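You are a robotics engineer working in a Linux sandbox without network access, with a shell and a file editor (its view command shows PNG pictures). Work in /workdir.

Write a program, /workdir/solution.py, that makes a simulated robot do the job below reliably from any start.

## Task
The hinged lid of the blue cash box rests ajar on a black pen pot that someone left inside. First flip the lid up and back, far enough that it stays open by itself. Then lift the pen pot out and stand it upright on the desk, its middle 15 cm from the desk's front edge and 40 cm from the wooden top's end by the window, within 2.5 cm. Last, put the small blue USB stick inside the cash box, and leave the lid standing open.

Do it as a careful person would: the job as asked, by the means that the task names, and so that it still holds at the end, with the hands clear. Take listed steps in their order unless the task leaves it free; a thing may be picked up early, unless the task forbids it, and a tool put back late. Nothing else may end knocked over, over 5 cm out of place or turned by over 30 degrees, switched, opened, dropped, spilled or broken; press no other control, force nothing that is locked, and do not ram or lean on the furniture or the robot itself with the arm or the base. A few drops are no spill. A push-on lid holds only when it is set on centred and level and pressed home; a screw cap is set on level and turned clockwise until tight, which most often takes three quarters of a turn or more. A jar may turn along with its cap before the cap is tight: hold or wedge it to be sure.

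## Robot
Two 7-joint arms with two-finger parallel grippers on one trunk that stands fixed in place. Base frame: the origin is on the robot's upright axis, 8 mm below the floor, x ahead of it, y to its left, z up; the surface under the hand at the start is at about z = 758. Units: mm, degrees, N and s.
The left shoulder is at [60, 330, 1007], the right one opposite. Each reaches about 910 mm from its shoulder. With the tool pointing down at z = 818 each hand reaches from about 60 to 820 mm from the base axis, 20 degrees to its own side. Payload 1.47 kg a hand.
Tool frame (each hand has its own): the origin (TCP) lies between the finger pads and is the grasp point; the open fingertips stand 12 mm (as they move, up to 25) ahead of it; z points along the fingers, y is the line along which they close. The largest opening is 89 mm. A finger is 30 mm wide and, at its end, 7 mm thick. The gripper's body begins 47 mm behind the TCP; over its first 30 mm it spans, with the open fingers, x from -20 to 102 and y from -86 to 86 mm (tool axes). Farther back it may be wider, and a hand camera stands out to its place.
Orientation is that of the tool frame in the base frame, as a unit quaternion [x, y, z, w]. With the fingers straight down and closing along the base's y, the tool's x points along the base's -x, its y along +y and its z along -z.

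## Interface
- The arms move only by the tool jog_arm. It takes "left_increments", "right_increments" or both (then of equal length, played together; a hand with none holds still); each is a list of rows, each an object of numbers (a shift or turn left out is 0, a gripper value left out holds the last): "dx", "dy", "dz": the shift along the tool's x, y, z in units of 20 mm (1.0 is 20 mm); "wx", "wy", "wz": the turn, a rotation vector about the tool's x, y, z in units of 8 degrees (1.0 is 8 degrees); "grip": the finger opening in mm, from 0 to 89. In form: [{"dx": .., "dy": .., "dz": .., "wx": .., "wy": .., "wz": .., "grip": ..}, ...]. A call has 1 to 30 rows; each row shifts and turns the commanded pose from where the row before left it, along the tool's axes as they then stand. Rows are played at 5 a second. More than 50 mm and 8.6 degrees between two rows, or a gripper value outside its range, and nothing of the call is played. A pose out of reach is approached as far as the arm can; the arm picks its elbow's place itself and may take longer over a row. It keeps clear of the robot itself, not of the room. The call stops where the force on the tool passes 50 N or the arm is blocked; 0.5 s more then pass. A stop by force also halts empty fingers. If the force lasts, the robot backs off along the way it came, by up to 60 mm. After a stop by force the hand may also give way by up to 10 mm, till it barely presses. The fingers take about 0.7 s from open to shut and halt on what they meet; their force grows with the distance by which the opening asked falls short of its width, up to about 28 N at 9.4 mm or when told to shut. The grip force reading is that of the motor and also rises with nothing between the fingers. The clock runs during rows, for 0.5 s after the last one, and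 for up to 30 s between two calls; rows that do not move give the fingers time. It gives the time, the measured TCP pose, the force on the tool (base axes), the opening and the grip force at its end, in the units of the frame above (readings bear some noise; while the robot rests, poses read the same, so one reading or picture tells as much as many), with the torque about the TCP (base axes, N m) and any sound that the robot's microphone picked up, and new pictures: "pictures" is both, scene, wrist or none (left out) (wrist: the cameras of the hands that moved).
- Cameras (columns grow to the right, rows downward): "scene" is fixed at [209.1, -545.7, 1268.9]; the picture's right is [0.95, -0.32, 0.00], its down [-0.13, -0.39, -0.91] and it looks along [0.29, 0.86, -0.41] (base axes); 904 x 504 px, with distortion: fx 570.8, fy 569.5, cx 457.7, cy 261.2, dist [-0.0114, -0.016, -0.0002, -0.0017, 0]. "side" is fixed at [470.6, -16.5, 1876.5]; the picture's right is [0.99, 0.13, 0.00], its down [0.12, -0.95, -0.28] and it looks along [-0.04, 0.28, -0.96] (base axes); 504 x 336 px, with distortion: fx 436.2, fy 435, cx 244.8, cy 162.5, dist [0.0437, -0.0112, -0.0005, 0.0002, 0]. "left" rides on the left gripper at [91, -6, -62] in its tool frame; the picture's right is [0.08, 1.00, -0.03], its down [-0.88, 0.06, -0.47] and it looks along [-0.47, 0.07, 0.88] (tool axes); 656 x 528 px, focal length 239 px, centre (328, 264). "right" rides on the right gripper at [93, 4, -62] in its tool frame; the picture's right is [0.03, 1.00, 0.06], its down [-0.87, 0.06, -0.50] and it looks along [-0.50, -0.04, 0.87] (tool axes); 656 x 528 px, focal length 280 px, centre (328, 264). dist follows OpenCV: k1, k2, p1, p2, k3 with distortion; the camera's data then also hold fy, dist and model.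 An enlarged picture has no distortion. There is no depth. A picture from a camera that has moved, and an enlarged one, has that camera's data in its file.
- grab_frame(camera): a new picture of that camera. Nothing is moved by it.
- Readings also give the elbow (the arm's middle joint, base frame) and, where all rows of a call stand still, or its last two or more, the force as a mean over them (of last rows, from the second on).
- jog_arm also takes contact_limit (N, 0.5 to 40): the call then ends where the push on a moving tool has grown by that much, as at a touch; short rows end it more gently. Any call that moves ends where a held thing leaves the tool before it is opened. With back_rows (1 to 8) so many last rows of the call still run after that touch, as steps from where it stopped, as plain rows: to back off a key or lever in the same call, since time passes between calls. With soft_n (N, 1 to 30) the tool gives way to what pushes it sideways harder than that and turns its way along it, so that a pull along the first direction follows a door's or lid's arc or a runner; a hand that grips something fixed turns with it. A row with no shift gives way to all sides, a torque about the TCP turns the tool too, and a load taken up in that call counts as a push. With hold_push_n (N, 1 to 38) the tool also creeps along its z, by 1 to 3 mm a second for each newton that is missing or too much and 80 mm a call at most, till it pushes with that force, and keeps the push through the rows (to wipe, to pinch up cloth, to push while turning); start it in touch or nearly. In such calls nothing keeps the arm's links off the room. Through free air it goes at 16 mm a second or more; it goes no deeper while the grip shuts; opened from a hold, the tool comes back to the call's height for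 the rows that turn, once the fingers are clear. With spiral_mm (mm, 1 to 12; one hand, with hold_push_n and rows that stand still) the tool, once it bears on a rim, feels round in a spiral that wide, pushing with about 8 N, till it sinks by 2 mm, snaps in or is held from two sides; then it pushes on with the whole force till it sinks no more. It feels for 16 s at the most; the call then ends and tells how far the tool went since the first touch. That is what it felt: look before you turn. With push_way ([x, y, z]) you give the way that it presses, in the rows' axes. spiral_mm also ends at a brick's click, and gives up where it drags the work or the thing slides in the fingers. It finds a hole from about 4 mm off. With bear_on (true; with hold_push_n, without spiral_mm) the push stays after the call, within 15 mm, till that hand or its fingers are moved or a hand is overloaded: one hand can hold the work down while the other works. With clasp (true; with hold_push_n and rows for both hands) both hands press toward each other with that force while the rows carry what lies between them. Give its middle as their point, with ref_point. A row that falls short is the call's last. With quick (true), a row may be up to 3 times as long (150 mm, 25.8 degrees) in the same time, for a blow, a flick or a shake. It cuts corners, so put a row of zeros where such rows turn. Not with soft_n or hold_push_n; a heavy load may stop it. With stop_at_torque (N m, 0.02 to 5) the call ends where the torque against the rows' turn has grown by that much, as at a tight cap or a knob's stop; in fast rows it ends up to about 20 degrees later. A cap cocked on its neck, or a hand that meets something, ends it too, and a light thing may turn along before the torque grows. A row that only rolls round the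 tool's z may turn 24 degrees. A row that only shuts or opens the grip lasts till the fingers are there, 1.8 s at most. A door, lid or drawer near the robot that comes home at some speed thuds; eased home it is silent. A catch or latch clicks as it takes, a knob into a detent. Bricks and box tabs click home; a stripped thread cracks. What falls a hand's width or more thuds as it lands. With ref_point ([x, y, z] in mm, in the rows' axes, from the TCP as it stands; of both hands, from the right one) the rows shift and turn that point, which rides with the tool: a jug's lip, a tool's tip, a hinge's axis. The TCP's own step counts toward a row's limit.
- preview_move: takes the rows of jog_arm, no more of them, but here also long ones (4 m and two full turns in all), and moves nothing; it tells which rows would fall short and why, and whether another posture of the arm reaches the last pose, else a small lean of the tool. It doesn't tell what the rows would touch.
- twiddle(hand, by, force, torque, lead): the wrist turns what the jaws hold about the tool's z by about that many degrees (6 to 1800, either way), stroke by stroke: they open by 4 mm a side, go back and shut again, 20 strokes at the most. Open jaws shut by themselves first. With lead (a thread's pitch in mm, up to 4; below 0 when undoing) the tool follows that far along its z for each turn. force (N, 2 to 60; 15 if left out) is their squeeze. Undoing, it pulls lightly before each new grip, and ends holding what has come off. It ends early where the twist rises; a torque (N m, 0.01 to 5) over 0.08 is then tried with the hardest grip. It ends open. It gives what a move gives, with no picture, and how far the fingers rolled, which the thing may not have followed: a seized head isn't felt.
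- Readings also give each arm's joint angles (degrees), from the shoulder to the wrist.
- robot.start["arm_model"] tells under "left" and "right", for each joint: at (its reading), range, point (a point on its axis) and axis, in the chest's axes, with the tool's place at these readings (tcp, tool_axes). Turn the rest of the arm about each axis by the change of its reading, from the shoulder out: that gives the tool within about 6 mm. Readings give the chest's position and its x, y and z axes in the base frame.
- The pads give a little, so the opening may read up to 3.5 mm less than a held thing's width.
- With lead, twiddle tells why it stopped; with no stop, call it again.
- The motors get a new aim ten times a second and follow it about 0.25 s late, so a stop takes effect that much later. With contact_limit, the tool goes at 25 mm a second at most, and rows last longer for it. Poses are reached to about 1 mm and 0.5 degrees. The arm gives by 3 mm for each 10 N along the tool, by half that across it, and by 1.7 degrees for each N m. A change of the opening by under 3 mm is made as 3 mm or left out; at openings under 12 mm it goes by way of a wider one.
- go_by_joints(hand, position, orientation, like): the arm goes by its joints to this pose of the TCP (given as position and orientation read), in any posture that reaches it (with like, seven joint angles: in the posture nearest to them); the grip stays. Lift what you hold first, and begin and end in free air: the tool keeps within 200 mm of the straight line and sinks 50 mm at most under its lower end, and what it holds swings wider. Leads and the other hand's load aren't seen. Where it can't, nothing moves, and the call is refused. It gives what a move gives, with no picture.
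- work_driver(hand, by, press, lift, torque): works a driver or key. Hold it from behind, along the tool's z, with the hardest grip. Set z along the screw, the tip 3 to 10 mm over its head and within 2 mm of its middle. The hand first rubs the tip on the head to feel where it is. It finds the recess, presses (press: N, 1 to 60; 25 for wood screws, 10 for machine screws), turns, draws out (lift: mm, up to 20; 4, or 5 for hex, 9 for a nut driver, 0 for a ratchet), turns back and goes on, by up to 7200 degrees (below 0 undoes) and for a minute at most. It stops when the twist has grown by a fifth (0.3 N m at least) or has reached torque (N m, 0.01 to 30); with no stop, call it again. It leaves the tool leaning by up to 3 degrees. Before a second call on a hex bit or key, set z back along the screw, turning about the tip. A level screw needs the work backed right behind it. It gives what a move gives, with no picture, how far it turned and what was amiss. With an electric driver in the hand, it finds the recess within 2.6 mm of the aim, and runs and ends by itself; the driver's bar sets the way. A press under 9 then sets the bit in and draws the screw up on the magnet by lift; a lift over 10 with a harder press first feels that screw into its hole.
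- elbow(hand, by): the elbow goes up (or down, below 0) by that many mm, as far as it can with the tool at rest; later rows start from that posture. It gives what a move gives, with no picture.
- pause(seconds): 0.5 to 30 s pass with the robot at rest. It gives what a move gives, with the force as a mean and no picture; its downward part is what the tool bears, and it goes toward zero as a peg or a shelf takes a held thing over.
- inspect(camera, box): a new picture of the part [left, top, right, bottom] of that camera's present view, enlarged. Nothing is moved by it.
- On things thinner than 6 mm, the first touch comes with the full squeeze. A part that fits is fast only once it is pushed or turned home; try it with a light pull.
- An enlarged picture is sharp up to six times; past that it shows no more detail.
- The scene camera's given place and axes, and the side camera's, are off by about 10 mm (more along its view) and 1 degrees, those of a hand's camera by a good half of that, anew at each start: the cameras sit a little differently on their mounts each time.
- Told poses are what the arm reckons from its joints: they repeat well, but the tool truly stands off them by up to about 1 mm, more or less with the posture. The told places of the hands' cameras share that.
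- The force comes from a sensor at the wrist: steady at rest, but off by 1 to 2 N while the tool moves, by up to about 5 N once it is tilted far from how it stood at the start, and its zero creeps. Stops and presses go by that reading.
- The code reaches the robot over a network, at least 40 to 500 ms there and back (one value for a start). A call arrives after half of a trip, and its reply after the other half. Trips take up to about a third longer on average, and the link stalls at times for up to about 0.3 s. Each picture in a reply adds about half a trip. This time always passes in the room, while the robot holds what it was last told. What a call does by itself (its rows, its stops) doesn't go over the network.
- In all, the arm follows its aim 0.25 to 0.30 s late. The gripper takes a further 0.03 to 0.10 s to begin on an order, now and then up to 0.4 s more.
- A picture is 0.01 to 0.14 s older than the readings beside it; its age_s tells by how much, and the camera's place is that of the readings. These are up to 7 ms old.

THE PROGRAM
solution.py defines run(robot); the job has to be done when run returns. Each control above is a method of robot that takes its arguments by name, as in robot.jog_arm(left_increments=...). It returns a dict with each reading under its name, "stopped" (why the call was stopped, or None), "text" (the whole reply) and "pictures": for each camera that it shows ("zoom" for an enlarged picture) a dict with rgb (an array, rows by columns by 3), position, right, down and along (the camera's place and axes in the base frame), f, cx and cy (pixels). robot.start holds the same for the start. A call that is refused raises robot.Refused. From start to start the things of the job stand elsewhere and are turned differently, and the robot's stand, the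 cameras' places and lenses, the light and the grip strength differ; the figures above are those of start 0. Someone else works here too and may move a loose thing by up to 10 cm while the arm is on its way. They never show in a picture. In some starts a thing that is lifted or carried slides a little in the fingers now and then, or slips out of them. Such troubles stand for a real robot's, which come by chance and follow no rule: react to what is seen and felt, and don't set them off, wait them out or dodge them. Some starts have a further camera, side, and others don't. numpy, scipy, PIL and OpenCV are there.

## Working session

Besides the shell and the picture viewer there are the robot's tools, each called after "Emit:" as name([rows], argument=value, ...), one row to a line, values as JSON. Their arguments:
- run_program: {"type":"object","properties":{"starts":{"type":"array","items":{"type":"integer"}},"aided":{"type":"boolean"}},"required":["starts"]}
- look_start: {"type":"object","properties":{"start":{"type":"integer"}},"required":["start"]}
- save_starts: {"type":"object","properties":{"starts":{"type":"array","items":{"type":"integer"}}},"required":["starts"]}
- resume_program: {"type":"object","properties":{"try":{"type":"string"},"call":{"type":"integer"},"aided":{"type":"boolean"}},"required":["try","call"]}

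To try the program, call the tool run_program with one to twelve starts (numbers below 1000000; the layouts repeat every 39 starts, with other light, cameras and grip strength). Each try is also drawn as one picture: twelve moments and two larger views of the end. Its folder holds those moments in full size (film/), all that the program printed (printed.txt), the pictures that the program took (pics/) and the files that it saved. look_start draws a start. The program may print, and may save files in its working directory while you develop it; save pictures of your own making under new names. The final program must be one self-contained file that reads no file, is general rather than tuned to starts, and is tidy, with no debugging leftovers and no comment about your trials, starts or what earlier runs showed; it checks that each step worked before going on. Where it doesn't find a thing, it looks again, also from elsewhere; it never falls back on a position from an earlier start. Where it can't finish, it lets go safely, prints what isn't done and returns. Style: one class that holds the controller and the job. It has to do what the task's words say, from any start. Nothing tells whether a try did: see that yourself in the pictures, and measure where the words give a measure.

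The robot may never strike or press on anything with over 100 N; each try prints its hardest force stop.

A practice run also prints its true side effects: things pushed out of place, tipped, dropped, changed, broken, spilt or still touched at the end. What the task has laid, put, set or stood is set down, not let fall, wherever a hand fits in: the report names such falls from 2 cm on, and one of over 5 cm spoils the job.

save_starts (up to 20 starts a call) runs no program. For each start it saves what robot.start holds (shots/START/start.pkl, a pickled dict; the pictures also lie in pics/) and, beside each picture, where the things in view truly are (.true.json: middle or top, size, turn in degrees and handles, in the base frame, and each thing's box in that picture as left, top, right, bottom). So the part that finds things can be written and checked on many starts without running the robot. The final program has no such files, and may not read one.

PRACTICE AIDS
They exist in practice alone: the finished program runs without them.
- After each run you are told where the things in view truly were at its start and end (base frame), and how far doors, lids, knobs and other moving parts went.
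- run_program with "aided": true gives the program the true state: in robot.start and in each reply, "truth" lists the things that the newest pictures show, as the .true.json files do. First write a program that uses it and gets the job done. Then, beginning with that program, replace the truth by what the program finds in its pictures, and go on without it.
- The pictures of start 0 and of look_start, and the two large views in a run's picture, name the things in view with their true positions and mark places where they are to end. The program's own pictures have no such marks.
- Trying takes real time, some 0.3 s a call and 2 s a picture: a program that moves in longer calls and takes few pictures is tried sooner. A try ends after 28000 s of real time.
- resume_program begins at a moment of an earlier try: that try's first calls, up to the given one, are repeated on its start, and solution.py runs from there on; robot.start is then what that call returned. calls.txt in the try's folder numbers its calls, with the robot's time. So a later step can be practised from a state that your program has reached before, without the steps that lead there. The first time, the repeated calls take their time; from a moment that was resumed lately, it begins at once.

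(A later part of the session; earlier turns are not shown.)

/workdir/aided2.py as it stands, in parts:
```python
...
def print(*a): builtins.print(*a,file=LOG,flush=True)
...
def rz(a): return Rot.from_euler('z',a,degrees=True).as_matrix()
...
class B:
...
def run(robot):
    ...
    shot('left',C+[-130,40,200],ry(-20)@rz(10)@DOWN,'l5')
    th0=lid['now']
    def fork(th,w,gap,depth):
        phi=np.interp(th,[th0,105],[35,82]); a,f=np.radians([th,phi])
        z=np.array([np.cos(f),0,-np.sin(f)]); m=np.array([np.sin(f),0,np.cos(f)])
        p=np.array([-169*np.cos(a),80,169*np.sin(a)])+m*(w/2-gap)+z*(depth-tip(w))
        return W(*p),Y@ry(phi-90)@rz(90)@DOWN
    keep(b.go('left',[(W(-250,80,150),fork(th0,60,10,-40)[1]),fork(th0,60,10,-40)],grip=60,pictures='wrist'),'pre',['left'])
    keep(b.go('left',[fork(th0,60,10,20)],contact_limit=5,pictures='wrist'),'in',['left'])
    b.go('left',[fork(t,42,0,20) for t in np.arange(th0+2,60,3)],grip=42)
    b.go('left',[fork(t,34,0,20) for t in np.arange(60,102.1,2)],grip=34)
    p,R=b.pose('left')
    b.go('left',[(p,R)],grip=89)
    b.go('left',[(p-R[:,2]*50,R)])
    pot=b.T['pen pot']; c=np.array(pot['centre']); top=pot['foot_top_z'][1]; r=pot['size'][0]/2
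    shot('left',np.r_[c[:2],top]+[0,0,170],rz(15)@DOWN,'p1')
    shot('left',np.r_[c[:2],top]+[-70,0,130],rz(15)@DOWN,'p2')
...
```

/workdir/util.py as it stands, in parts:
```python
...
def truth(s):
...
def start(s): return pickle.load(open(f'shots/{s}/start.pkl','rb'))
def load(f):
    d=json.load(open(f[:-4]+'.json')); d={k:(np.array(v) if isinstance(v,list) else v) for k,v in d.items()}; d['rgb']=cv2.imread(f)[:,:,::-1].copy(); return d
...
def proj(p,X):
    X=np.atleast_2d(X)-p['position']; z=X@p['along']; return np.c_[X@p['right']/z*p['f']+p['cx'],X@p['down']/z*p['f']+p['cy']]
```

View /workdir/viz/t.png

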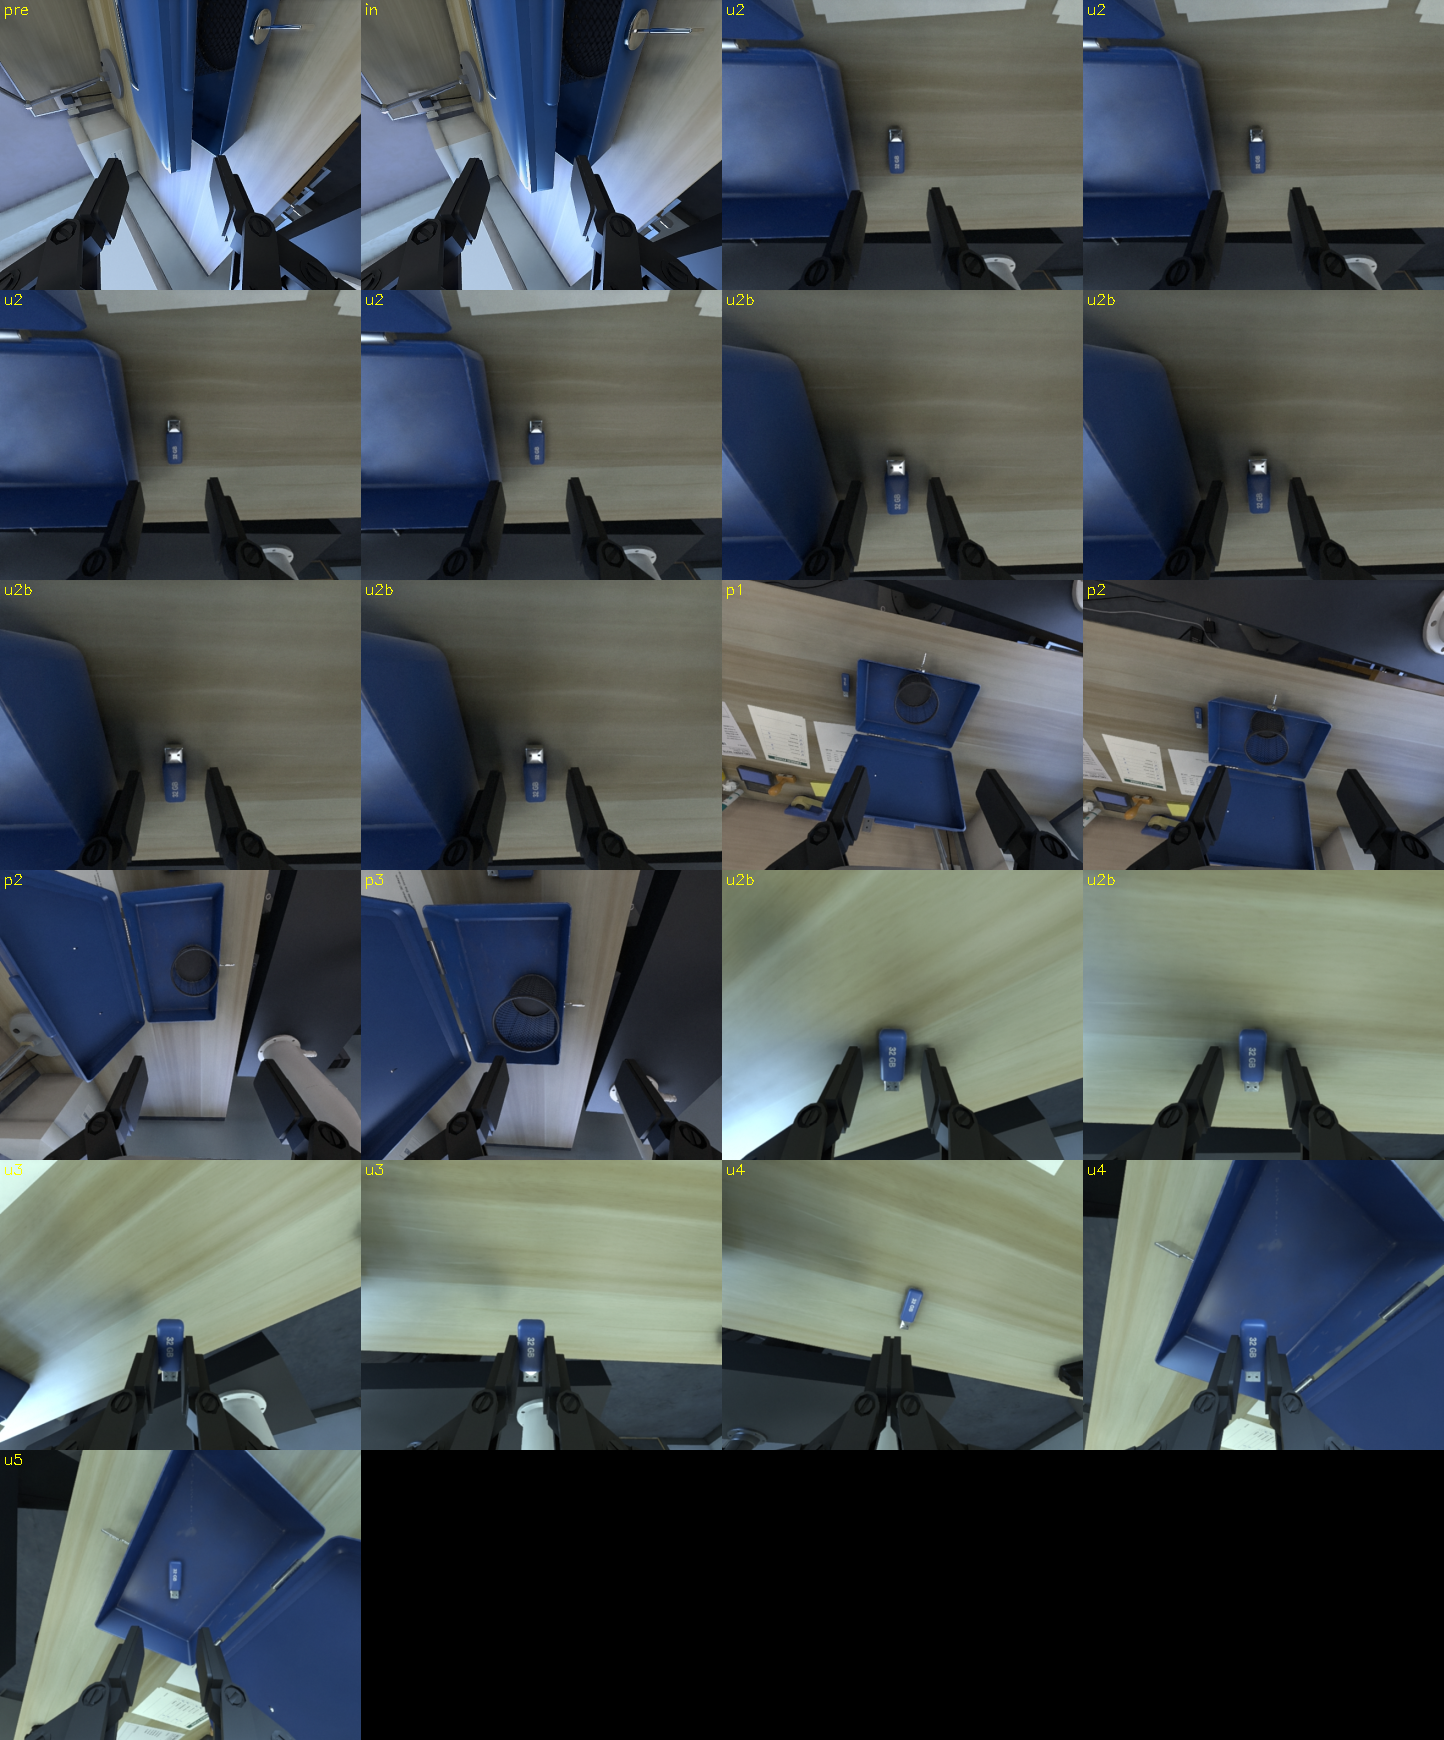

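```bash
cd /workdir; cat > cal.py <<'E'
from util import *
import itertools,time,sys
from scipy.optimize import least_squares
np.set_printoptions(suppress=True,precision=1,linewidth=200)
def views(run):
    V=pickle.load(open(run+'/views.pkl','rb'))
    for v in V: v['rgb']=cv2.imdecode(v['png'],1); v['A']=np.c_[v['right'],v['down'],v['along']]
    return V
sift=cv2.SIFT_create(1500,contrastThreshold=0.015)
def feats(v):
    g=cv2.cvtColor(v['rgb'],cv2.COLOR_RGB2GRAY); k,d=sift.detectAndCompute(g,None)
    uv=np.array([p.pt for p in k]); return np.c_[(uv+0.25-[v['cx'],v['cy']])/v['f'],np.ones(len(uv))],np.sqrt(d/d.sum(1,keepdims=True))
def meet(o1,d1,o2,d2):
    n=np.cross(d1,d2); nn=(n*n).sum(1)+1e-12; b=o2-o1
    s=(np.cross(b,d2)*n).sum(1)/nn; t=(np.cross(b,d1)*n).sum(1)/nn
    return (o1+d1*s[:,None]+o2+d2*t[:,None])/2,(b*n).sum(1)/np.sqrt(nn),s,t
def calib(V,foc=False):
    F=[feats(v) for v in V]; I=[];Ra=[];Rb=[]
    for i,j in itertools.combinations(range(len(V)),2):
        if np.linalg.norm(V[i]['position']-V[j]['position'])<50: continue
        m=cv2.BFMatcher().knnMatch(F[i][1],F[j][1],2)
        for a,b in m:
            if a.distance<0.8*b.distance: I.append((i,j)); Ra.append(F[i][0][a.queryIdx]); Rb.append(F[j][0][a.trainIdx])
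    I=np.array(I);Ra=np.array(Ra);Rb=np.array(Rb)
    H=np.array([int(v['hand']=='right') for v in V]); P=np.array([v['position'] for v in V]); A=np.array([v['A'] for v in V])
    def geo(x,k):
        c=x[:12].reshape(2,6)[H]; o=P+np.einsum('nij,nj->ni',A,c[:,:3]); B=A@Rot.from_rotvec(c[:,3:]/10,degrees=True).as_matrix()
        if foc: B=B*np.c_[np.ones((len(H),2)),1+x[12:][H]/500][:,None,:]
        i,j=I[k].T
        return meet(o[i],np.einsum('nij,nj->ni',B[i],Ra[k]),o[j],np.einsum('nij,nj->ni',B[j],Rb[k]))
    x=np.zeros(14 if foc else 12)
    X,g,s,t=geo(x,slice(None)); k=(np.minimum(s,t)>150)&(np.maximum(s,t)<1300)&(abs(g)<20+0.02*(s+t)); w=(500/(s+t))[k]
    for sc in(4,1.2,0.4):
        def res(x):
            r=geo(x,k)[1]*w/sc
            return np.r_[np.sign(r)*np.sqrt(np.log1p(r*r)),x/4]
        sol=least_squares(res,x); x=sol.x
    X,g,s,t=geo(x,k); ok=abs(g*w)<0.8; z=X[ok,2]; z=z[abs(z-750)<60]
    zz=z[np.argmax([(abs(z-a)<1.5).sum() for a in z])]; zz=np.median(z[abs(z-zz)<2.5])
    sd=np.sqrt(np.diag(np.linalg.inv(sol.jac.T@sol.jac)))
    return x,zz,ok.sum(),k.sum(),(abs(z-zz)<2).sum(),sd
def apply(V,x):
    for v in V:
        c=x[:12].reshape(2,6)[int(v['hand']=='right')]; v['position']=v['position']+v['A']@c[:3]; v['A']=v['A']@Rot.from_rotvec(c[3:]/10,degrees=True).as_matrix(); v['right'],v['down'],v['along']=v['A'].T; v['cx']-=0.5; v['cy']-=0.5
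if __name__=='__main__':
    out={}
    for run in sorted(glob.glob('runs/00[45]_*')):
        V=views(run); z=V[0]['truth']['left desk end']['top'][2]; t=time.time()
        x,zz,a,b,c,sd=calib(V[:12],True); print(run[5:],'foc',x[12:]/5,'%',round(zz-z,1))
        x,zz,a,b,c,sd=calib(V[:12]); print('   ',x,round(zz-z,1),a,b,c,sd[[0,1,2,6,7,8]],round(time.time()-t,1)); out[run]=(x,zz)
        x2,zz,a,b,c,sd=calib([v for v in V if v['tag'] in('start','r1','r2','r3','r5','l3','l4','l5')]); print('   ',x2-x,round(zz-z,1),a,b,c,sd[[0,1,2,6,7,8]])
    pickle.dump(out,open('cal.pkl','wb'))
E
python3 cal.py
```

```text
004_start1 foc [ 0.  -0.1] % -0.1
    [ 3.8 -1.2  4.2  0.2 -4.5  1.5 -2.3  2.9  3.2 -1.7 -0.8  5.5] -0.2 1663 2655 762 [0.1 0.2 0.2 0.1 0.1 0.2] 2.5
    [ 0.   2.2 -1.6  1.1  0.2  1.1  0.2  0.7 -0.7  0.   0.   0.3] 0.4 1092 1778 384 [0.2 0.3 0.3 0.2 0.2 0.3]
004_start8 foc [0.  0.4] % -1.9
    [-3.9  0.8 -3.7  2.3 -5.3  5.1  3.  -1.  -5.5  3.1 -0.6  8.4] -1.6 1132 1885 515 [0.2 0.2 0.3 0.1 0.2 0.3] 1.8
    [-0.5 -0.4 -1.2 -0.4  1.  -0.1  0.4 -0.1 -0.1 -0.2 -0.2  0.2] -1.1 697 1219 240 [0.3 0.3 0.5 0.2 0.3 0.4]
005_start10 foc [-0.2 -0.8] % 0.7
    [-2.5  3.7 -2.   0.9  2.1 -0.5 -0.8 -3.8 -4.2 -1.2 -0.4 -2.4] 0.1 1045 2021 311 [0.2 0.2 0.3 0.1 0.2 0.2] 2.2
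    [-1.6  1.  -1.6 -0.7 -0.5  0.2  2.1  1.4 -2.  -0.5 -1.3  0.2] 2.0 844 1561 173 [0.4 0.4 0.5 0.2 0.3 0.3]
005_start12 foc [-0.2 -0.2] % 0.5
    [ -4.3  -4.7 -10.1   2.    2.9   1.7   1.1   1.2  12.3   0.5  -0.9   1.2] 0.4 1222 2077 454 [0.2 0.2 0.2 0.1 0.2 0.2] 2.4
    [ 0.2 -0.3  0.6 -0.3 -0.6 -0.8  0.9  0.5 -0.6  0.3 -0.5 -0.6] 1.2 970 1592 308 [0.3 0.3 0.4 0.2 0.3 0.3]
005_start13 foc [-0.1 -0.8] % 2.3
    [ -0.1  -4.8  -2.   -1.1  -2.5  -4.4  -5.6  -2.3 -10.3   0.1  -3.    2.4] 1.6 1355 2631 528 [0.2 0.2 0.2 0.1 0.2 0.2] 2.8
    [-1.7  2.5 -4.3  0.   1.5 -0.2  0.5  2.5 -4.   0.2 -0.1  0.3] 3.1 996 1856 337 [0.3 0.3 0.4 0.2 0.3 0.3]
005_start14 foc [-0.1 -0.4] % 1.6
    [  2.3   1.1  -5.   -0.6  -1.4  -3.8   0.7  -1.7 -11.   -1.3  -2.3   4.3] 1.3 1725 2712 855 [0.1 0.2 0.2 0.1 0.2 0.2] 2.4
    [-0.5 -0.3  0.  -0.5  0.5  0.5 -0.4 -0.5  0.3 -0.4  0.4  0.4] 1.1 1203 1914 480 [0.2 0.3 0.4 0.2 0.3 0.3]
005_start16 foc [-0.4 -0.3] % 0.1
    [ 3.4 -2.6  1.7  2.3  4.7 -2.  -2.9 -2.2 -4.1 -4.3  0.7  5.1] -0.2 1160 1896 476 [0.2 0.2 0.3 0.1 0.2 0.2] 2.0
    [ 0.6  0.3  0.1  0.1 -0.7  0.1  0.1  0.2 -0.5  0.  -0.  -0.1] 0.2 869 1339 270 [0.3 0.3 0.5 0.2 0.3 0.4]
005_start2 foc [ 0.2 -0.1] % -0.2
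    [ 4.   4.7 -9.  -4.   1.6  5.1 -0.6  1.7  0.6  0.3  2.2 -2. ] -0.3 1832 2796 922 [0.2 0.2 0.2 0.1 0.1 0.2] 2.1
    [-0.1  0.5  0.3  0.2 -0.3  0.2  0.4  0.  -0.1 -0.1 -0.3  0.1] -0.1 1322 2034 583 [0.2 0.3 0.4 0.2 0.2 0.3]
005_start24 foc [-0.7 -0.2] % -0.7
    [ -5.7   3.  -19.4   0.5   4.8  -6.6  -5.8   5.6  -1.5  -3.    2.5  -7.2] -1.0 1366 2361 510 [0.2 0.2 0.3 0.1 0.2 0.2] 2.3
    [ 1.9 -1.6  5.  -0.4 -3.6 -0.1  1.3 -2.8  2.3 -1.7 -1.7  1. ] -0.8 962 1694 267 [0.3 0.3 0.5 0.2 0.3 0.4]
005_start35 foc [-0.3 -0.3] % 0.8
    [-0.6  2.2 -0.6 -8.9  6.8 -2.6 -0.7 -3.5 -0.7  5.9  4.8 -2.3] 0.7 1183 1956 466 [0.2 0.2 0.2 0.1 0.2 0.2] 1.7
    [-0.4  0.6 -1.1 -0.4  0.2  1.5 -0.2  0.  -0.3 -0.3 -0.5  1.2] 0.6 834 1328 322 [0.3 0.3 0.4 0.2 0.3 0.4]
005_start4 foc [0.8 0.3] % 0.8
    [-0.8  0.4  9.3  2.4  1.3  1.2  5.6  0.6  9.   1.9 -2.5  3.6] 0.8 1178 1977 464 [0.2 0.2 0.3 0.1 0.2 0.2] 2.1
    [-0.  -0.2 -1.   0.   0.8  0.  -0.5 -0.   0.2  0.1  0.4 -0.1] 0.8 936 1506 314 [0.3 0.3 0.4 0.2 0.3 0.3]
005_start5 foc [-0.   0.3] % -0.0
    [ -9.   -1.6 -10.4   4.8   2.1  -4.5  -0.8  -1.    6.   -6.2  -2.2   5.5] 0.0 1806 2776 819 [0.1 0.2 0.2 0.1 0.1 0.2] 2.5
    [ 0.  -0.2  0.2 -0.1 -0.1 -0.4 -0.   0.1  0.  -0.   0.1 -0.2] 0.3 1325 2031 479 [0.2 0.2 0.4 0.2 0.3 0.3]
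005_start6 foc [-0.  -0.7] % 4.2
    [ 5.1  4.8  2.3 -3.3  1.3 -3.7 -3.5  7.2 -2.4  7.   6.3  3. ] 3.3 911 1907 279 [0.3 0.3 0.3 0.1 0.2 0.2] 1.9
    [ 1.2  1.7 -4.2  1.4  2.1 -3.5  3.5  2.1 -4.8  2.   0.6 -4.5] 8.3 712 1388 217 [0.4 0.4 0.5 0.2 0.4 0.5]
005_start7 foc [-0.1 -0.3] % 2.0
    [  1.9  -0.  -13.3   1.1   4.7  -3.8  -3.3   1.7  -0.5  -2.6   1.   -6. ] 1.9 624 1322 190 [0.3 0.4 0.3 0.2 0.3 0.4] 2.1
    [ 0.2 -1.5  2.8 -0.9 -0.6  3.  -0.8 -3.   3.4 -1.  -0.5  2.4] 0.6 478 949 138 [0.4 0.5 0.5 0.3 0.4 0.5]
```

```bash
cd /workdir; cat > blue.py <<'E'
from cal import *
def blue(rgb):
    f=cv2.GaussianBlur(rgb.astype(np.float32),(0,0),0.8); return (f[...,2]-f[...,0])/(f[...,2]+f[...,0]+20)
if __name__=='__main__':
    rows=[]
    for s in range(40):
        d=start(s); T=truth(s); o=[s]
        for h in('left','right'):
            p=d['pictures'][h]; b=blue(p['rgb']); Y=rz(T['yaw']); c=np.array(T['cash box lid']['centre'])
            def at(X):
                uv=proj(p,X).round().astype(int); uv=uv[(uv>=0).all(1)&(uv<(656,528)).all(1)]; return b[uv[:,1],uv[:,0]] if len(uv) else np.array([np.nan])
            u=T['usb stick']
            o+=[np.median(at([c+Y@[x,y,0] for x in(-30,30) for y in(-80,-70,70,80)])),np.percentile(at([u['centre']+rz(u['yaw'])@[x,y,3] for x in range(-25,26,3) for y in(-5,0,5)]),75),np.median(at([np.r_[c[:2],T['z']]+[x,y,0] for x in(-60,-30) for y in(-330,-280,-250)])),at([T['goal']])[0],at([T['goal']+[0,300,0]])[0]]
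        rows.append(o)
    r=np.array(rows); np.set_printoptions(precision=2)
    print('box usb desk goal far | same for right'); 
    for q in(0,10,50,90,100): print(q,np.nanpercentile(r[:,1:],q,axis=0))
    print(np.nanargmin(r[:,1:],0),np.nanargmax(r[:,1:],0)); print('usb-desk',np.nanmin(r[:,7]-r[:,8]),'box-goal',np.sort(r[:,1]-r[:,4])[:5],np.sort(r[:,6]-r[:,9])[:5])
    ims=[]
    for s,h in[(np.argmin(r[:,1]-r[:,4]),'left'),(np.nanargmin(r[:,6]-r[:,9]),'right'),(np.nanargmin(r[:,7]),'right'),(np.nanargmax(r[:,8]),'right')]:
        p=start(s)['pictures'][h]; b=blue(p['rgb']); ims.append(np.vstack([p['rgb'][:,:,::-1],cv2.applyColorMap(np.clip((b+0.2)*320,0,255).astype(np.uint8),cv2.COLORMAP_TURBO)]))
    cv2.imwrite('viz/t.png',cv2.resize(np.hstack(ims),None,fx=.6,fy=.6,interpolation=cv2.INTER_AREA))
E
python3 blue.py
```

```text
box usb desk goal far | same for right
0 [ 0.28 -0.08 -0.24 -0.15  0.04  0.32  0.12 -0.2   0.03  0.11]
10 [ 0.33  0.09 -0.16 -0.08  0.07  0.33  0.17 -0.17  0.05  0.12]
50 [ 0.38  0.27 -0.11 -0.02  0.12  0.39  0.27 -0.1   0.1   0.13]
90 [ 0.43  0.36 -0.05  0.02  0.18  0.45  0.35 -0.06  0.15  0.15]
100 [ 0.51  0.44  0.22  0.05  0.23  0.53  0.39 -0.01  0.21  0.15]
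[33 29 22 22 22 35  1 22 16 39] [ 6 39  1  6  9  6 34  6  6 10]
usb-desk 0.2220890372991562 box-goal [0.31 0.32 0.34 0.35 0.36] [0.17 0.2  0.21 0.21 0.23]
```

View /workdir/viz/t.png

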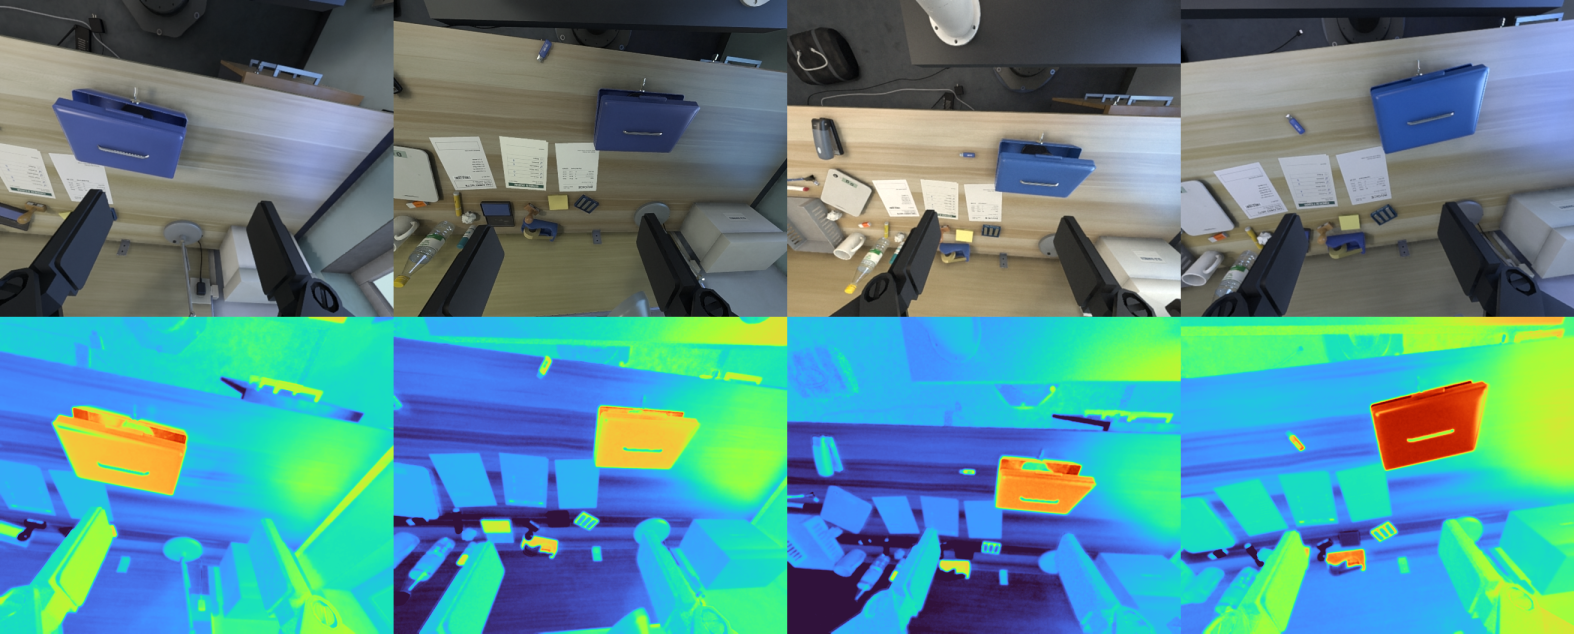

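```bash
cd /workdir; cat > fitbox.py <<'E'
from cal import *
from blue import blue
def rr(x0,x1,hy,r,z):
    a=np.radians(np.arange(4)[:,None]*90+[0,30,60,90]); c=np.array([[x1-r,hy-r],[x0+r,hy-r],[x0+r,r-hy],[x1-r,r-hy]])
    return np.c_[(c[:,:1]+r*np.cos(a)).ravel(),(c[:,1:]+r*np.sin(a)).ravel(),np.full(16,z)]
def solids(p,S,z0):
    f,b,hy,r,H,lf,lb,lhy,sk,ins,top=S
    body=np.r_[rr(-f,-b,hy,r,0),rr(-f,-b,hy,r,H)]
    lid=np.r_[rr(-lf,-lb,lhy,r,0),rr(-lf,-lb,lhy,r,sk),rr(-lf+ins,-lb-ins,lhy-ins,r,top)]@Rot.from_euler('y',p[3],degrees=True).as_matrix().T+[0,0,54]
    return [s@rz(p[2]).T+[p[0],p[1],z0] for s in(body,lid)]
def samp(im,uv): return cv2.remap(im,uv.astype(np.float32),None,cv2.INTER_LINEAR,borderValue=np.nan)
def marks(v,sol,reach):
    X=np.vstack(sol); uv=proj(v,X); off=np.cumsum([0]+[len(s) for s in sol]); hulls=[cv2.convexHull(uv[a:b].astype(np.float32),returnPoints=False).ravel()+a for a,b in zip(off,off[1:])]
    out=[]
    for k,h in enumerate(hulls):
        for i,j in zip(h,np.roll(h,-1)):
            e=uv[j]-uv[i]; L=np.linalg.norm(e); n=int(min(L/6,40))
            for t in (np.arange(n)+.5)/max(n,1):
                q=proj(v,X[i]*(1-t)+X[j]*t)[0]
                if all(cv2.pointPolygonTest(uv[o].astype(np.float32),tuple(q),True)<-3 for m,o in enumerate(hulls) if m!=k): out.append((i,j,t,*q,e[1]/L,-e[0]/L))
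    o=np.array(out); d=np.arange(-reach-1,reach+1.1,.5); pr=samp(v['blue'],o[:,None,3:5]+d[:,None]*o[:,None,5:7]); g=pr[:,:-4]-pr[:,4:]; ok=np.isfinite(g).all(1); g=np.nan_to_num(g)
    ok&=g.max(1)>0.06; o[:,3:5]+=d[2:-2][g.argmax(1)][:,None]*o[:,5:7]; return o[ok]
def resid(V,M,sol):
    X=np.vstack(sol); return np.concatenate([((proj(v,X[m[:,0].astype(int)]*(1-m[:,2:3])+X[m[:,1].astype(int)]*m[:,2:3])-m[:,3:5])*m[:,5:7]).sum(1) for v,m in zip(V,M)])
C=pickle.load(open('cal.pkl','rb')); S=np.array([169,1,125,8,53,169,1,125,19,12,28.])
for run in ['runs/005_start%d'%k for k in(2,5,14,16,4)]:
    V=views(run); apply(V,C[run][0]); T=truth(int(run.split('start')[1])); z0=C[run][1]
    V1=[v for v in V if v['tag'] in 'start r1 r2 r4 l2 l3 l4 l5'.split()]; V2=[v for v in V if v['tag'] in 'p1 p2 p8 u6'.split()]
    for v in V1+V2: v['blue']=blue(v['rgb'])
    p=np.r_[T['cash box lid']['pivot'][:2],T['yaw'],T['cash box lid']['now'],105,S]; p0=p.copy()
    for reach in(8,4,3):
        M1=[marks(v,solids(p,p[5:],z0),reach) for v in V1]; M2=[marks(v,solids(p[[0,1,2,4]],p[5:],z0),reach) for v in V2]
        s=least_squares(lambda p:np.r_[resid(V1,M1,solids(p,p[5:],z0)),resid(V2,M2,solids(p[[0,1,2,4]],p[5:],z0))],p,loss='cauchy',f_scale=.7); p=s.x
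    print(run[5:],(p-p0)[:5],p[5:],np.median(abs(s.fun)).round(2))
ims=[]
for v in [V1[k] for k in(3,5,6,8)]:
    im=v['rgb'][:,:,::-1].copy()
    for so in solids(p,p[5:],z0):
        for ring in so.reshape(-1,16,3): cv2.polylines(im,[(proj(v,ring)*16).astype(np.int32)],True,(0,255,255),1,cv2.LINE_AA,4)
    c=proj(v,np.vstack(solids(p,p[5:],z0))).mean(0); ims.append(cv2.getRectSubPix(im,(380,280),tuple(c)))
cv2.imwrite('viz/t.png',np.hstack(ims))
# stick crops
rows=[]
for tag in('u1','u2b','u5','u6'):
    row=[]
    for run in sorted(glob.glob('runs/005*')):
        V=views(run); apply(V,C[run][0]); vs=[v for v in V if v['tag']==tag]
        if not vs: row.append(np.zeros((126,126,3),np.uint8)); continue
        v=vs[-1]; u=v['truth']['usb stick']; g=(np.mgrid[:126,:126].reshape(2,-1).T-63)*.8
        X=np.c_[g,np.full(len(g),3)]@rz(u['yaw']).T+u['centre']; row.append(cv2.remap(v['rgb'][:,:,::-1].copy(),proj(v,X).reshape(126,126,2).astype(np.float32),None,1))
    rows.append(np.hstack(row))
a=np.vstack(rows); cv2.imwrite('viz/t.png',np.vstack([np.hstack(ims)[:,:a.shape[1]],a]))
E
python3 fitbox.py
```

```text
005_start2 [0.4 0.5 0.1 0.3 0.4] [162.6   7.3 118.5   5.2  59.3 168.5   3.5 123.4  20.4  11.2  27.2] 0.53
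005_start5 [-0.2 -0.1 -0.4  0.2  0.6] [161.3   2.5 124.1   8.5  51.4 168.6   3.4 123.4  20.5   6.8  25.7] 0.54
005_start14 [-0.2 -0.8 -0.   0.1  0.7] [162.1   3.7 122.8   8.2  52.5 168.    3.1 123.5  19.5   9.1  26.5] 0.54
005_start16 [0.2 0.4 0.  0.  0.4] [162.    4.7 122.1   6.9  54.  168.    3.5 123.5  21.   12.8  27.5] 0.55
005_start4 [-0.3 -0.6  0.2 -0.1  0.3] [161.5   2.9 123.5   8.4  52.1 167.9   2.5 123.8  19.8   9.6  26.6] 0.53
```

View /workdir/viz/t.png

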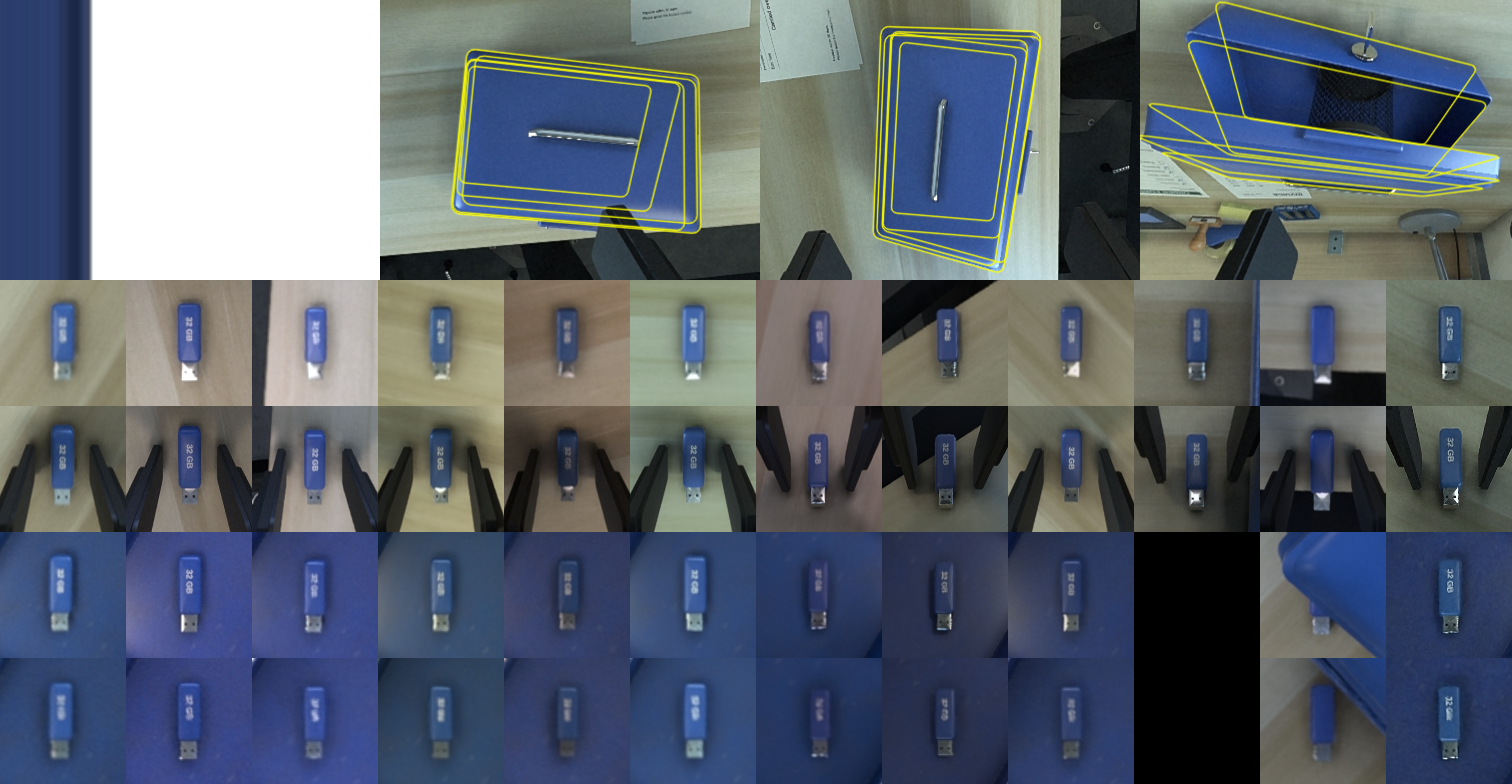

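```bash
cd /workdir; sed -i 's/f,b,hy,r,H,lf,lb,lhy,sk,ins,top=S/f,b,hy,r,H,lf,lb,lhy,sk,ins,top,tp=S/; s/body=np.r_\[rr(-f,-b,hy,r,0)/body=np.r_[rr(-f+tp,-b-tp,hy-tp,r,0)/; s/19,12,28.\]/19,12,28.,5]/' fitbox.py; sed -i '/^ims=\[\]/,$d' fitbox.py; python3 fitbox.py; python3 - <<'E'
from cal import *
for run in sorted(glob.glob('runs/005*')):
    V=pickle.load(open(run+'/views.pkl','rb')); o=[]
    for v in V:
        n={'p5':'pen pot','p6':'pen pot','u3':'usb stick','u4b':'usb stick'}.get(v['tag'])
        if n: t=v['truth'][n]; p,R=v['tool']; o.append('%s %s t%d'%(v['tag'],(R.T@(t['centre']-p)).round().astype(int),t['tilt']))
    if '6' not in run[-2:] or '16' in run: print(run[9:],' '.join(o)[:150])
E
```

```text
005_start2 [0.3 0.4 0.1 0.3 0.4] [167.8   1.7 124.8   7.1  49.7 168.6   3.6 123.3  20.6  11.3  27.2   6.9] 0.49
005_start5 [-0.3 -0.1 -0.4  0.2  0.5] [167.3   2.1 124.5   6.8  50.9 168.5   3.5 123.3  20.7   6.9  25.9   6.4] 0.5
005_start14 [-0.2 -0.8 -0.1  0.   0.5] [167.6   2.2 124.1   6.9  50.3 167.9   3.2 123.5  19.7   9.2  26.6   6.3] 0.49
005_start16 [ 0.3  0.4 -0.  -0.1  0.3] [168.2   1.9 125.    7.8  50.  168.    3.5 123.5  21.3   8.1  26.4   6.7] 0.5
005_start4 [-0.3 -0.4  0.2 -0.1  0.3] [167.1   1.9 124.1   8.   51.1 167.9   2.5 123.8  19.9   9.8  26.6   5.9] 0.51
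start10 p5 [  0 -40  40] t0 p6 [  0 -39  40] t0 u3 [ 0  0 22] t0 u4b [ 0  0 22] t0
start12 p5 [  0 -36  35] t0 p6 [  1 -36  36] t0 u3 [-1  0 22] t0 u4b [-1  1 22] t1
start13 p5 [  0 -37  38] t1 p6 [  1 -37  38] t0 u3 [-1  1 23] t1 u4b [ 0  0 23] t1
start14 p5 [  0 -39  38] t0 p6 [  0 -38  38] t1 u3 [ 0  0 22] t1 u4b [ 0  0 22] t0
start16 p5 [ -1 -34  37] t0 p6 [  0 -35  41] t0 u3 [ 1  0 24] t0 u4b [ 1  0 25] t2
start2 p5 [  0 -36  38] t0 p6 [ -1 -36  41] t0 u3 [ 0  0 22] t1 u3 [-1  0 22] t1 u4b [-1  0 21] t0
start24 p5 [  1 -39  39] t0 p6 [  0 -39  39] t0 u3 [ 0  2 22] t0 u3 [ 0  0 22] t0 u4b [ 1 -2 26] t3
start35 p5 [  1 -39  42] t0 p6 [  0 -40  41] t1 u3 [ 0  0 23] t1 u4b [ 2  0 23] t0
start4 p5 [  0 -34  44] t0 p6 [  0 -33  43] t0 u3 [ 0  0 23] t1 u4b [ 0  0 22] t0
start5 p5 [ -1 -36  40] t0 p6 [  0 -36  40] t0 u3 [ 0 -1 67] t0 u3 [  1  -1 107] t0 u3 [  1  -1 106] t0 u3 [  0   0 106] t0
start7 p5 [ -1 -39  43] t1 p6 [  0 -38  42] t1 u3 [-1  0 23] t1 u4b [-1  0 23] t1
```

```bash
cd /workdir; cat > job.py <<'E'
"""Open the cash box, stand the pen pot on the desk and lay the USB stick in the box.

Lengths are in mm and angles in degrees, in the robot's base frame. A tool pose is the array
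[x, y, z, yaw, lean x, lean y]: fingers down, turned by yaw, then leant by a level rotation vector.
The box's frame lies on the desk under the middle of its hinge, with x towards its back.
"""

import itertools
from types import SimpleNamespace

import cv2
import numpy as np
from scipy.optimize import least_squares
from scipy.spatial.transform import Rotation

# The task.
GOAL_FROM_FRONT, GOAL_FROM_END = 150, 400
GOAL_AIM, GOAL_LIMIT = 12, 22
ROUGH_DESK_Z = 755
ATTEMPTS = 7

# The robot.
SIDE = {"left": 1, "right": -1}
ROW_KEYS = ("dx", "dy", "dz", "wx", "wy", "wz")
ROWS_PER_CALL = 30
FREE_STEP, CARRY_STEP, GUARDED_STEP, TOUCH_STEP = 35, 22, 5, 2  # mm a row
TOUCH_FORCE, GUARD_FORCE = 4, 12
FULLY_OPEN = 89
TRAVEL_HEIGHT = 280  # of the TCP over the desk; clears the open lid
FINGER_PROFILE = ((0, 15, 35, 45, 52, 60), (7, 9, 13, 22, 30, 35))  # height over tip, thickness
HAND_BLOCKS = (((-40, 40), (-56, 56), (-200, -60)),  # body, camera and rear housing, in tool axes
               ((40, 112), (-24, 24), (-140, -44)),
               ((-76, -40), (-24, 24), (-170, -100)))

# The shapes of the things; their places and sizes are measured.
BOX_DEPTH, BOX_HALF_WIDTH, BOX_WALL, BOX_TAPER, BOX_FLOOR = 168, 124, 52, 6.5, 4
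HINGE_HEIGHT, LID_SKIRT, LID_TOP, LID_INSET = 54, 20, 27, 9
LID_STAYS_OPEN, LID_RELEASE = 92, 102
STICK_LENGTH, STICK_WIDTH = 58, 18


def rotation(axis, angle):
    return Rotation.from_euler(axis, angle, degrees=True).as_matrix()


def make_pose(point, yaw, lean=(0, 0)):
    return np.r_[point, yaw, lean[:2]].astype(float)


def shifted(pose, shift):
    return pose + np.r_[shift, 0, 0, 0]


def at_height(pose, z):
    return np.r_[pose[:2], z, pose[3:]]


def tool_axes(pose):
    lean = Rotation.from_rotvec(np.r_[pose[4:], 0], degrees=True).as_matrix()
    return lean @ rotation("z", pose[3]) @ np.diag([-1, 1, -1])


def lattice(*ranges):
    """All combinations of the given coordinates, with the coordinates along the last axis."""
    return np.stack(np.meshgrid(*ranges, indexing="ij"), -1).astype(float)


def mean_of_seen(layers):
    """The mean over the layers that are not NaN at each place."""
    count = np.isfinite(layers).sum(0)
    return np.where(count > 0, np.nansum(layers, 0) / np.maximum(count, 1), np.nan)


class CashBoxJob:
    """The controller and the job. A step that cannot be finished raises RuntimeError."""

    def __init__(self, robot):
        self.robot = robot
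        self.state = robot.start
        self.mounts = {hand: np.zeros(6) for hand in SIDE}  # corrections of the hands' cameras
        self.desk_z = ROUGH_DESK_Z
        self.desk_corner = None  # where the front edge meets the window end
        self.desk_axes = None
        self.box = None  # hinge x, hinge y, yaw, lid angle, scale
        self.pot = None
        self.stick = None
        self.loaded_hand = None

    # ---------------------------------------------------------------- the job

    def run(self):
        steps = [("find the cash box and the desk's edges", self.survey),
                 ("open the lid", self.open_lid),
                 ("stand the pen pot on its place", self.move_pot),
                 ("put the USB stick into the box", self.stow_stick),
                 ("confirm that everything stayed in place", self.confirm)]
        try:
            while steps:
                steps[0][1]()
                steps.pop(0)
            print("Done: the lid stands open, the pen pot is on its place, the stick is in the box.")
        except Exception as problem:
            print(f"Not done: {'; '.join(name for name, _ in steps)}. Reason: {problem}")
            self.let_go()

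    def survey(self):
        """Look at the desk from several sides, calibrate the cameras and measure the scene."""
        views = [self.make_view(hand, self.robot.start) for hand in SIDE]
        middle = self.rough_box_place(views)
        for hand, y in (("right", -200), ("left", 200), ("right", -450), ("left", 450)):
            if middle is None:
                views.append(self.look_from(hand, (380, y), 350, 40))
                middle = self.rough_box_place(views[-1:])
        if middle is None:
            raise RuntimeError("the cash box is nowhere to be seen")
        for hand, offset, height, yaw, lean in (("right", (-60, -160), 280, 25, (0, 0)),
                                                ("right", (0, -260), 230, 35, (0, -15)),
                                                ("right", (40, -330), 280, 165, (0, -22)),
                                                ("right", (30, -260), 300, 90, (20, 0)),
                                                ("left", (-40, 40), 280, 25, (0, 0)),
                                                ("left", (0, 0), 300, 90, (-22, 0)),
                                                ("left", (0, 60), 280, 175, (0, -22)),
                                                ("left", (0, 460), 280, 90, (0, 0))):
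            views.append(self.look_from(hand, middle + offset, height, yaw, lean))
        self.calibrate(views)
        self.locate_box(views)
        self.locate_desk(views)
        self.stick = self.detect_stick(views)

    def open_lid(self):
        """The arm farther from the box does this: the nearer one cannot fold up enough."""
        hand = "left" if self.from_box([-BOX_DEPTH, 0, 0])[1] < 0 else "right"
        for offset in (82, 68, -82, 95):
            if self.box[3] < LID_STAYS_OPEN:
                self.swing_lid(hand, SIDE[hand] * offset)
                self.locate_box(self.look_around(hand, self.box_middle()))
        if self.box[3] < LID_STAYS_OPEN:
            raise RuntimeError("the lid does not stay open")

    def fork_pose(self, hand, offset, angle, opening, gap=0, depth=20):
        """The pose with the lower finger gap under the lid's front edge and depth past it."""
        pitch = np.interp(angle, (10, 105), (35, 82))
        yaw = self.box[2]
        edge = self.from_box(rotation("y", angle) @ [-BOX_DEPTH, offset, 0] + [0, 0, HINGE_HEIGHT])
        reach = [depth - self.tip_length(opening), 0, opening / 2 - gap]
        return make_pose(edge + rotation("z", yaw) @ rotation("y", pitch) @ reach,
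                         yaw + SIDE[hand] * 90, rotation("z", yaw) @ [0, pitch - 90, 0])

    def swing_lid(self, hand, offset):
        """Take the lid's edge loosely between the fingers: one lifts it, the other eases it back."""
        ajar, wide, narrow = self.box[3], 60, 38
        gap = np.clip(0.45 * BOX_DEPTH * np.radians(ajar) - 4.5, 2, 10)
        ready = self.fork_pose(hand, offset, ajar, wide, gap, depth=-25)
        inserted = self.fork_pose(hand, offset, ajar, wide, gap)
        above = make_pose(self.from_box([-BOX_DEPTH - 60, offset, 220]), ready[3], ready[4:] / 2)
        arc = [self.fork_pose(hand, offset, angle, narrow)
               for angle in np.linspace(ajar + 2, LID_RELEASE, 28)]
        self.travel(hand, above, grip=wide)
        if not self.reachable(hand, [ready, inserted, *arc[::3]]):
            return
        if self.move(hand, [ready], CARRY_STEP) and self.move(hand, [inserted], limit=TOUCH_FORCE + 2):
            if self.move(hand, arc, grip=narrow, limit=GUARD_FORCE):
                self.set_grip(hand, wide)
                self.set_grip(hand, FULLY_OPEN)
                self.move(hand, [shifted(arc[-1], -50 * tool_axes(arc[-1])[:, 2])], limit=GUARD_FORCE)
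                return
            reached = np.argmin(np.linalg.norm(np.array(arc) - self.pose(hand), axis=1))
            self.move(hand, arc[reached::-1], limit=2 * GUARD_FORCE)
            self.move(hand, [inserted], grip=wide, limit=GUARD_FORCE)
        self.move(hand, [ready], limit=GUARD_FORCE)
        self.move(hand, [above], CARRY_STEP)

    def move_pot(self):
        near = self.box_middle()
        for _ in range(ATTEMPTS):
            self.locate_pot(near)
            if self.pot_error() < GOAL_AIM:
                return
            near = self.carry_pot("left") if self.grip_pot("left") else self.pot.place
        self.locate_pot(near)
        if self.pot_error() > GOAL_LIMIT:
            raise RuntimeError(f"the pen pot stands {self.pot_error():.0f} mm from its place")

    def pot_pose(self, place, rim_z):
        """The pose that pinches the near wall of a pot standing at that place."""
        wall = np.r_[place, rim_z - 8] + rotation("z", self.box[2]) @ [3.5 - self.pot.radius, 0, 0]
        return make_pose(wall, self.box[2] + 90)

    def grip_pot(self, hand):
        grasp = self.pot_pose(self.pot.place, self.pot.rim_z)
        above = shifted(grasp, (0, 0, 50))
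        self.travel(hand, above, grip=36)
        if self.move(hand, [grasp], limit=TOUCH_FORCE + 2):
            if self.shut(hand):
                return True
            self.set_grip(hand, 36)
        self.move(hand, [above], CARRY_STEP)
        return False

    def carry_pot(self, hand):
        """Carry the held pot to its place and set it down. Returns where it was left."""
        start = self.pose(hand)
        floor = self.floor_under(self.pot.place)
        end = self.pot_pose(self.goal(), self.pot.rim_z - floor + self.desk_z)
        by_box = self.outside_box(np.r_[self.pot.place, floor]) < self.pot.radius + 20
        rise = BOX_WALL + 22 if by_box or self.to_box(start[:3])[1] < 0 else 20
        way = [shifted(start, (0, 0, rise)), at_height(end, start[2] + rise), shifted(end, (0, 0, 25))]
        if self.move(hand, way, CARRY_STEP) or not self.holds(hand):
            self.set_down(hand, end[2] - 8)
        else:
            raise RuntimeError("the way of the pen pot is blocked")
        return self.pose(hand)[:2] - end[:2] + self.goal()

    def stow_stick(self):
        """Pick the stick up from wherever it lies until it has been laid down in the box."""
        near = self.stick.place if self.stick else self.from_box([-120, -300, 0])[:2]
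        blocked, laid = set(), False
        for attempt in range(ATTEMPTS + 1):
            self.locate_stick(near)
            if attempt == ATTEMPTS or (laid and self.stick.inside):
                break
            hand = self.hand_for(self.stick.place)
            grasp = self.plan_stick_grasp(hand, blocked)
            if grasp is None:
                break
            laid = self.grip_stick(hand, grasp, blocked) and self.carry_stick(hand)
            near = self.pose(hand)[:2]
        if not self.stick.inside:
            raise RuntimeError("the USB stick could not be picked up and carried")

    def grip_stick(self, hand, grasp, blocked):
        """Feel for the surface with the fingertips, then shut them just above it."""
        self.travel(hand, grasp.above, grip=grasp.opening)
        self.move(hand, [shifted(grasp.pose, (0, 0, 8))], limit=TOUCH_FORCE + 2)
        self.touch_down(hand, grasp.pose[2] - 5)
        touched = self.pose(hand)
        if touched[2] < grasp.pose[2] + 4:
            self.move(hand, [at_height(grasp.pose, touched[2] + grasp.growth + 0.6)])
            if self.shut(hand):
                return True
        else:
            blocked.add(grasp.key)
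        self.move(hand, [grasp.above], CARRY_STEP)
        return False

    def carry_stick(self, hand):
        """Lay the held stick in the box; the hand turns well in front of the lid on the way."""
        start = self.pose(hand)
        over_floor = start[2] - self.floor_under(self.stick.place)
        yaw = self.box[2] + SIDE[hand] * 90
        lean = rotation("z", yaw - start[3]) @ np.r_[start[4:], 0]
        end = make_pose(self.from_box([-95, SIDE[hand] * 25, BOX_FLOOR + over_floor]), yaw, lean)
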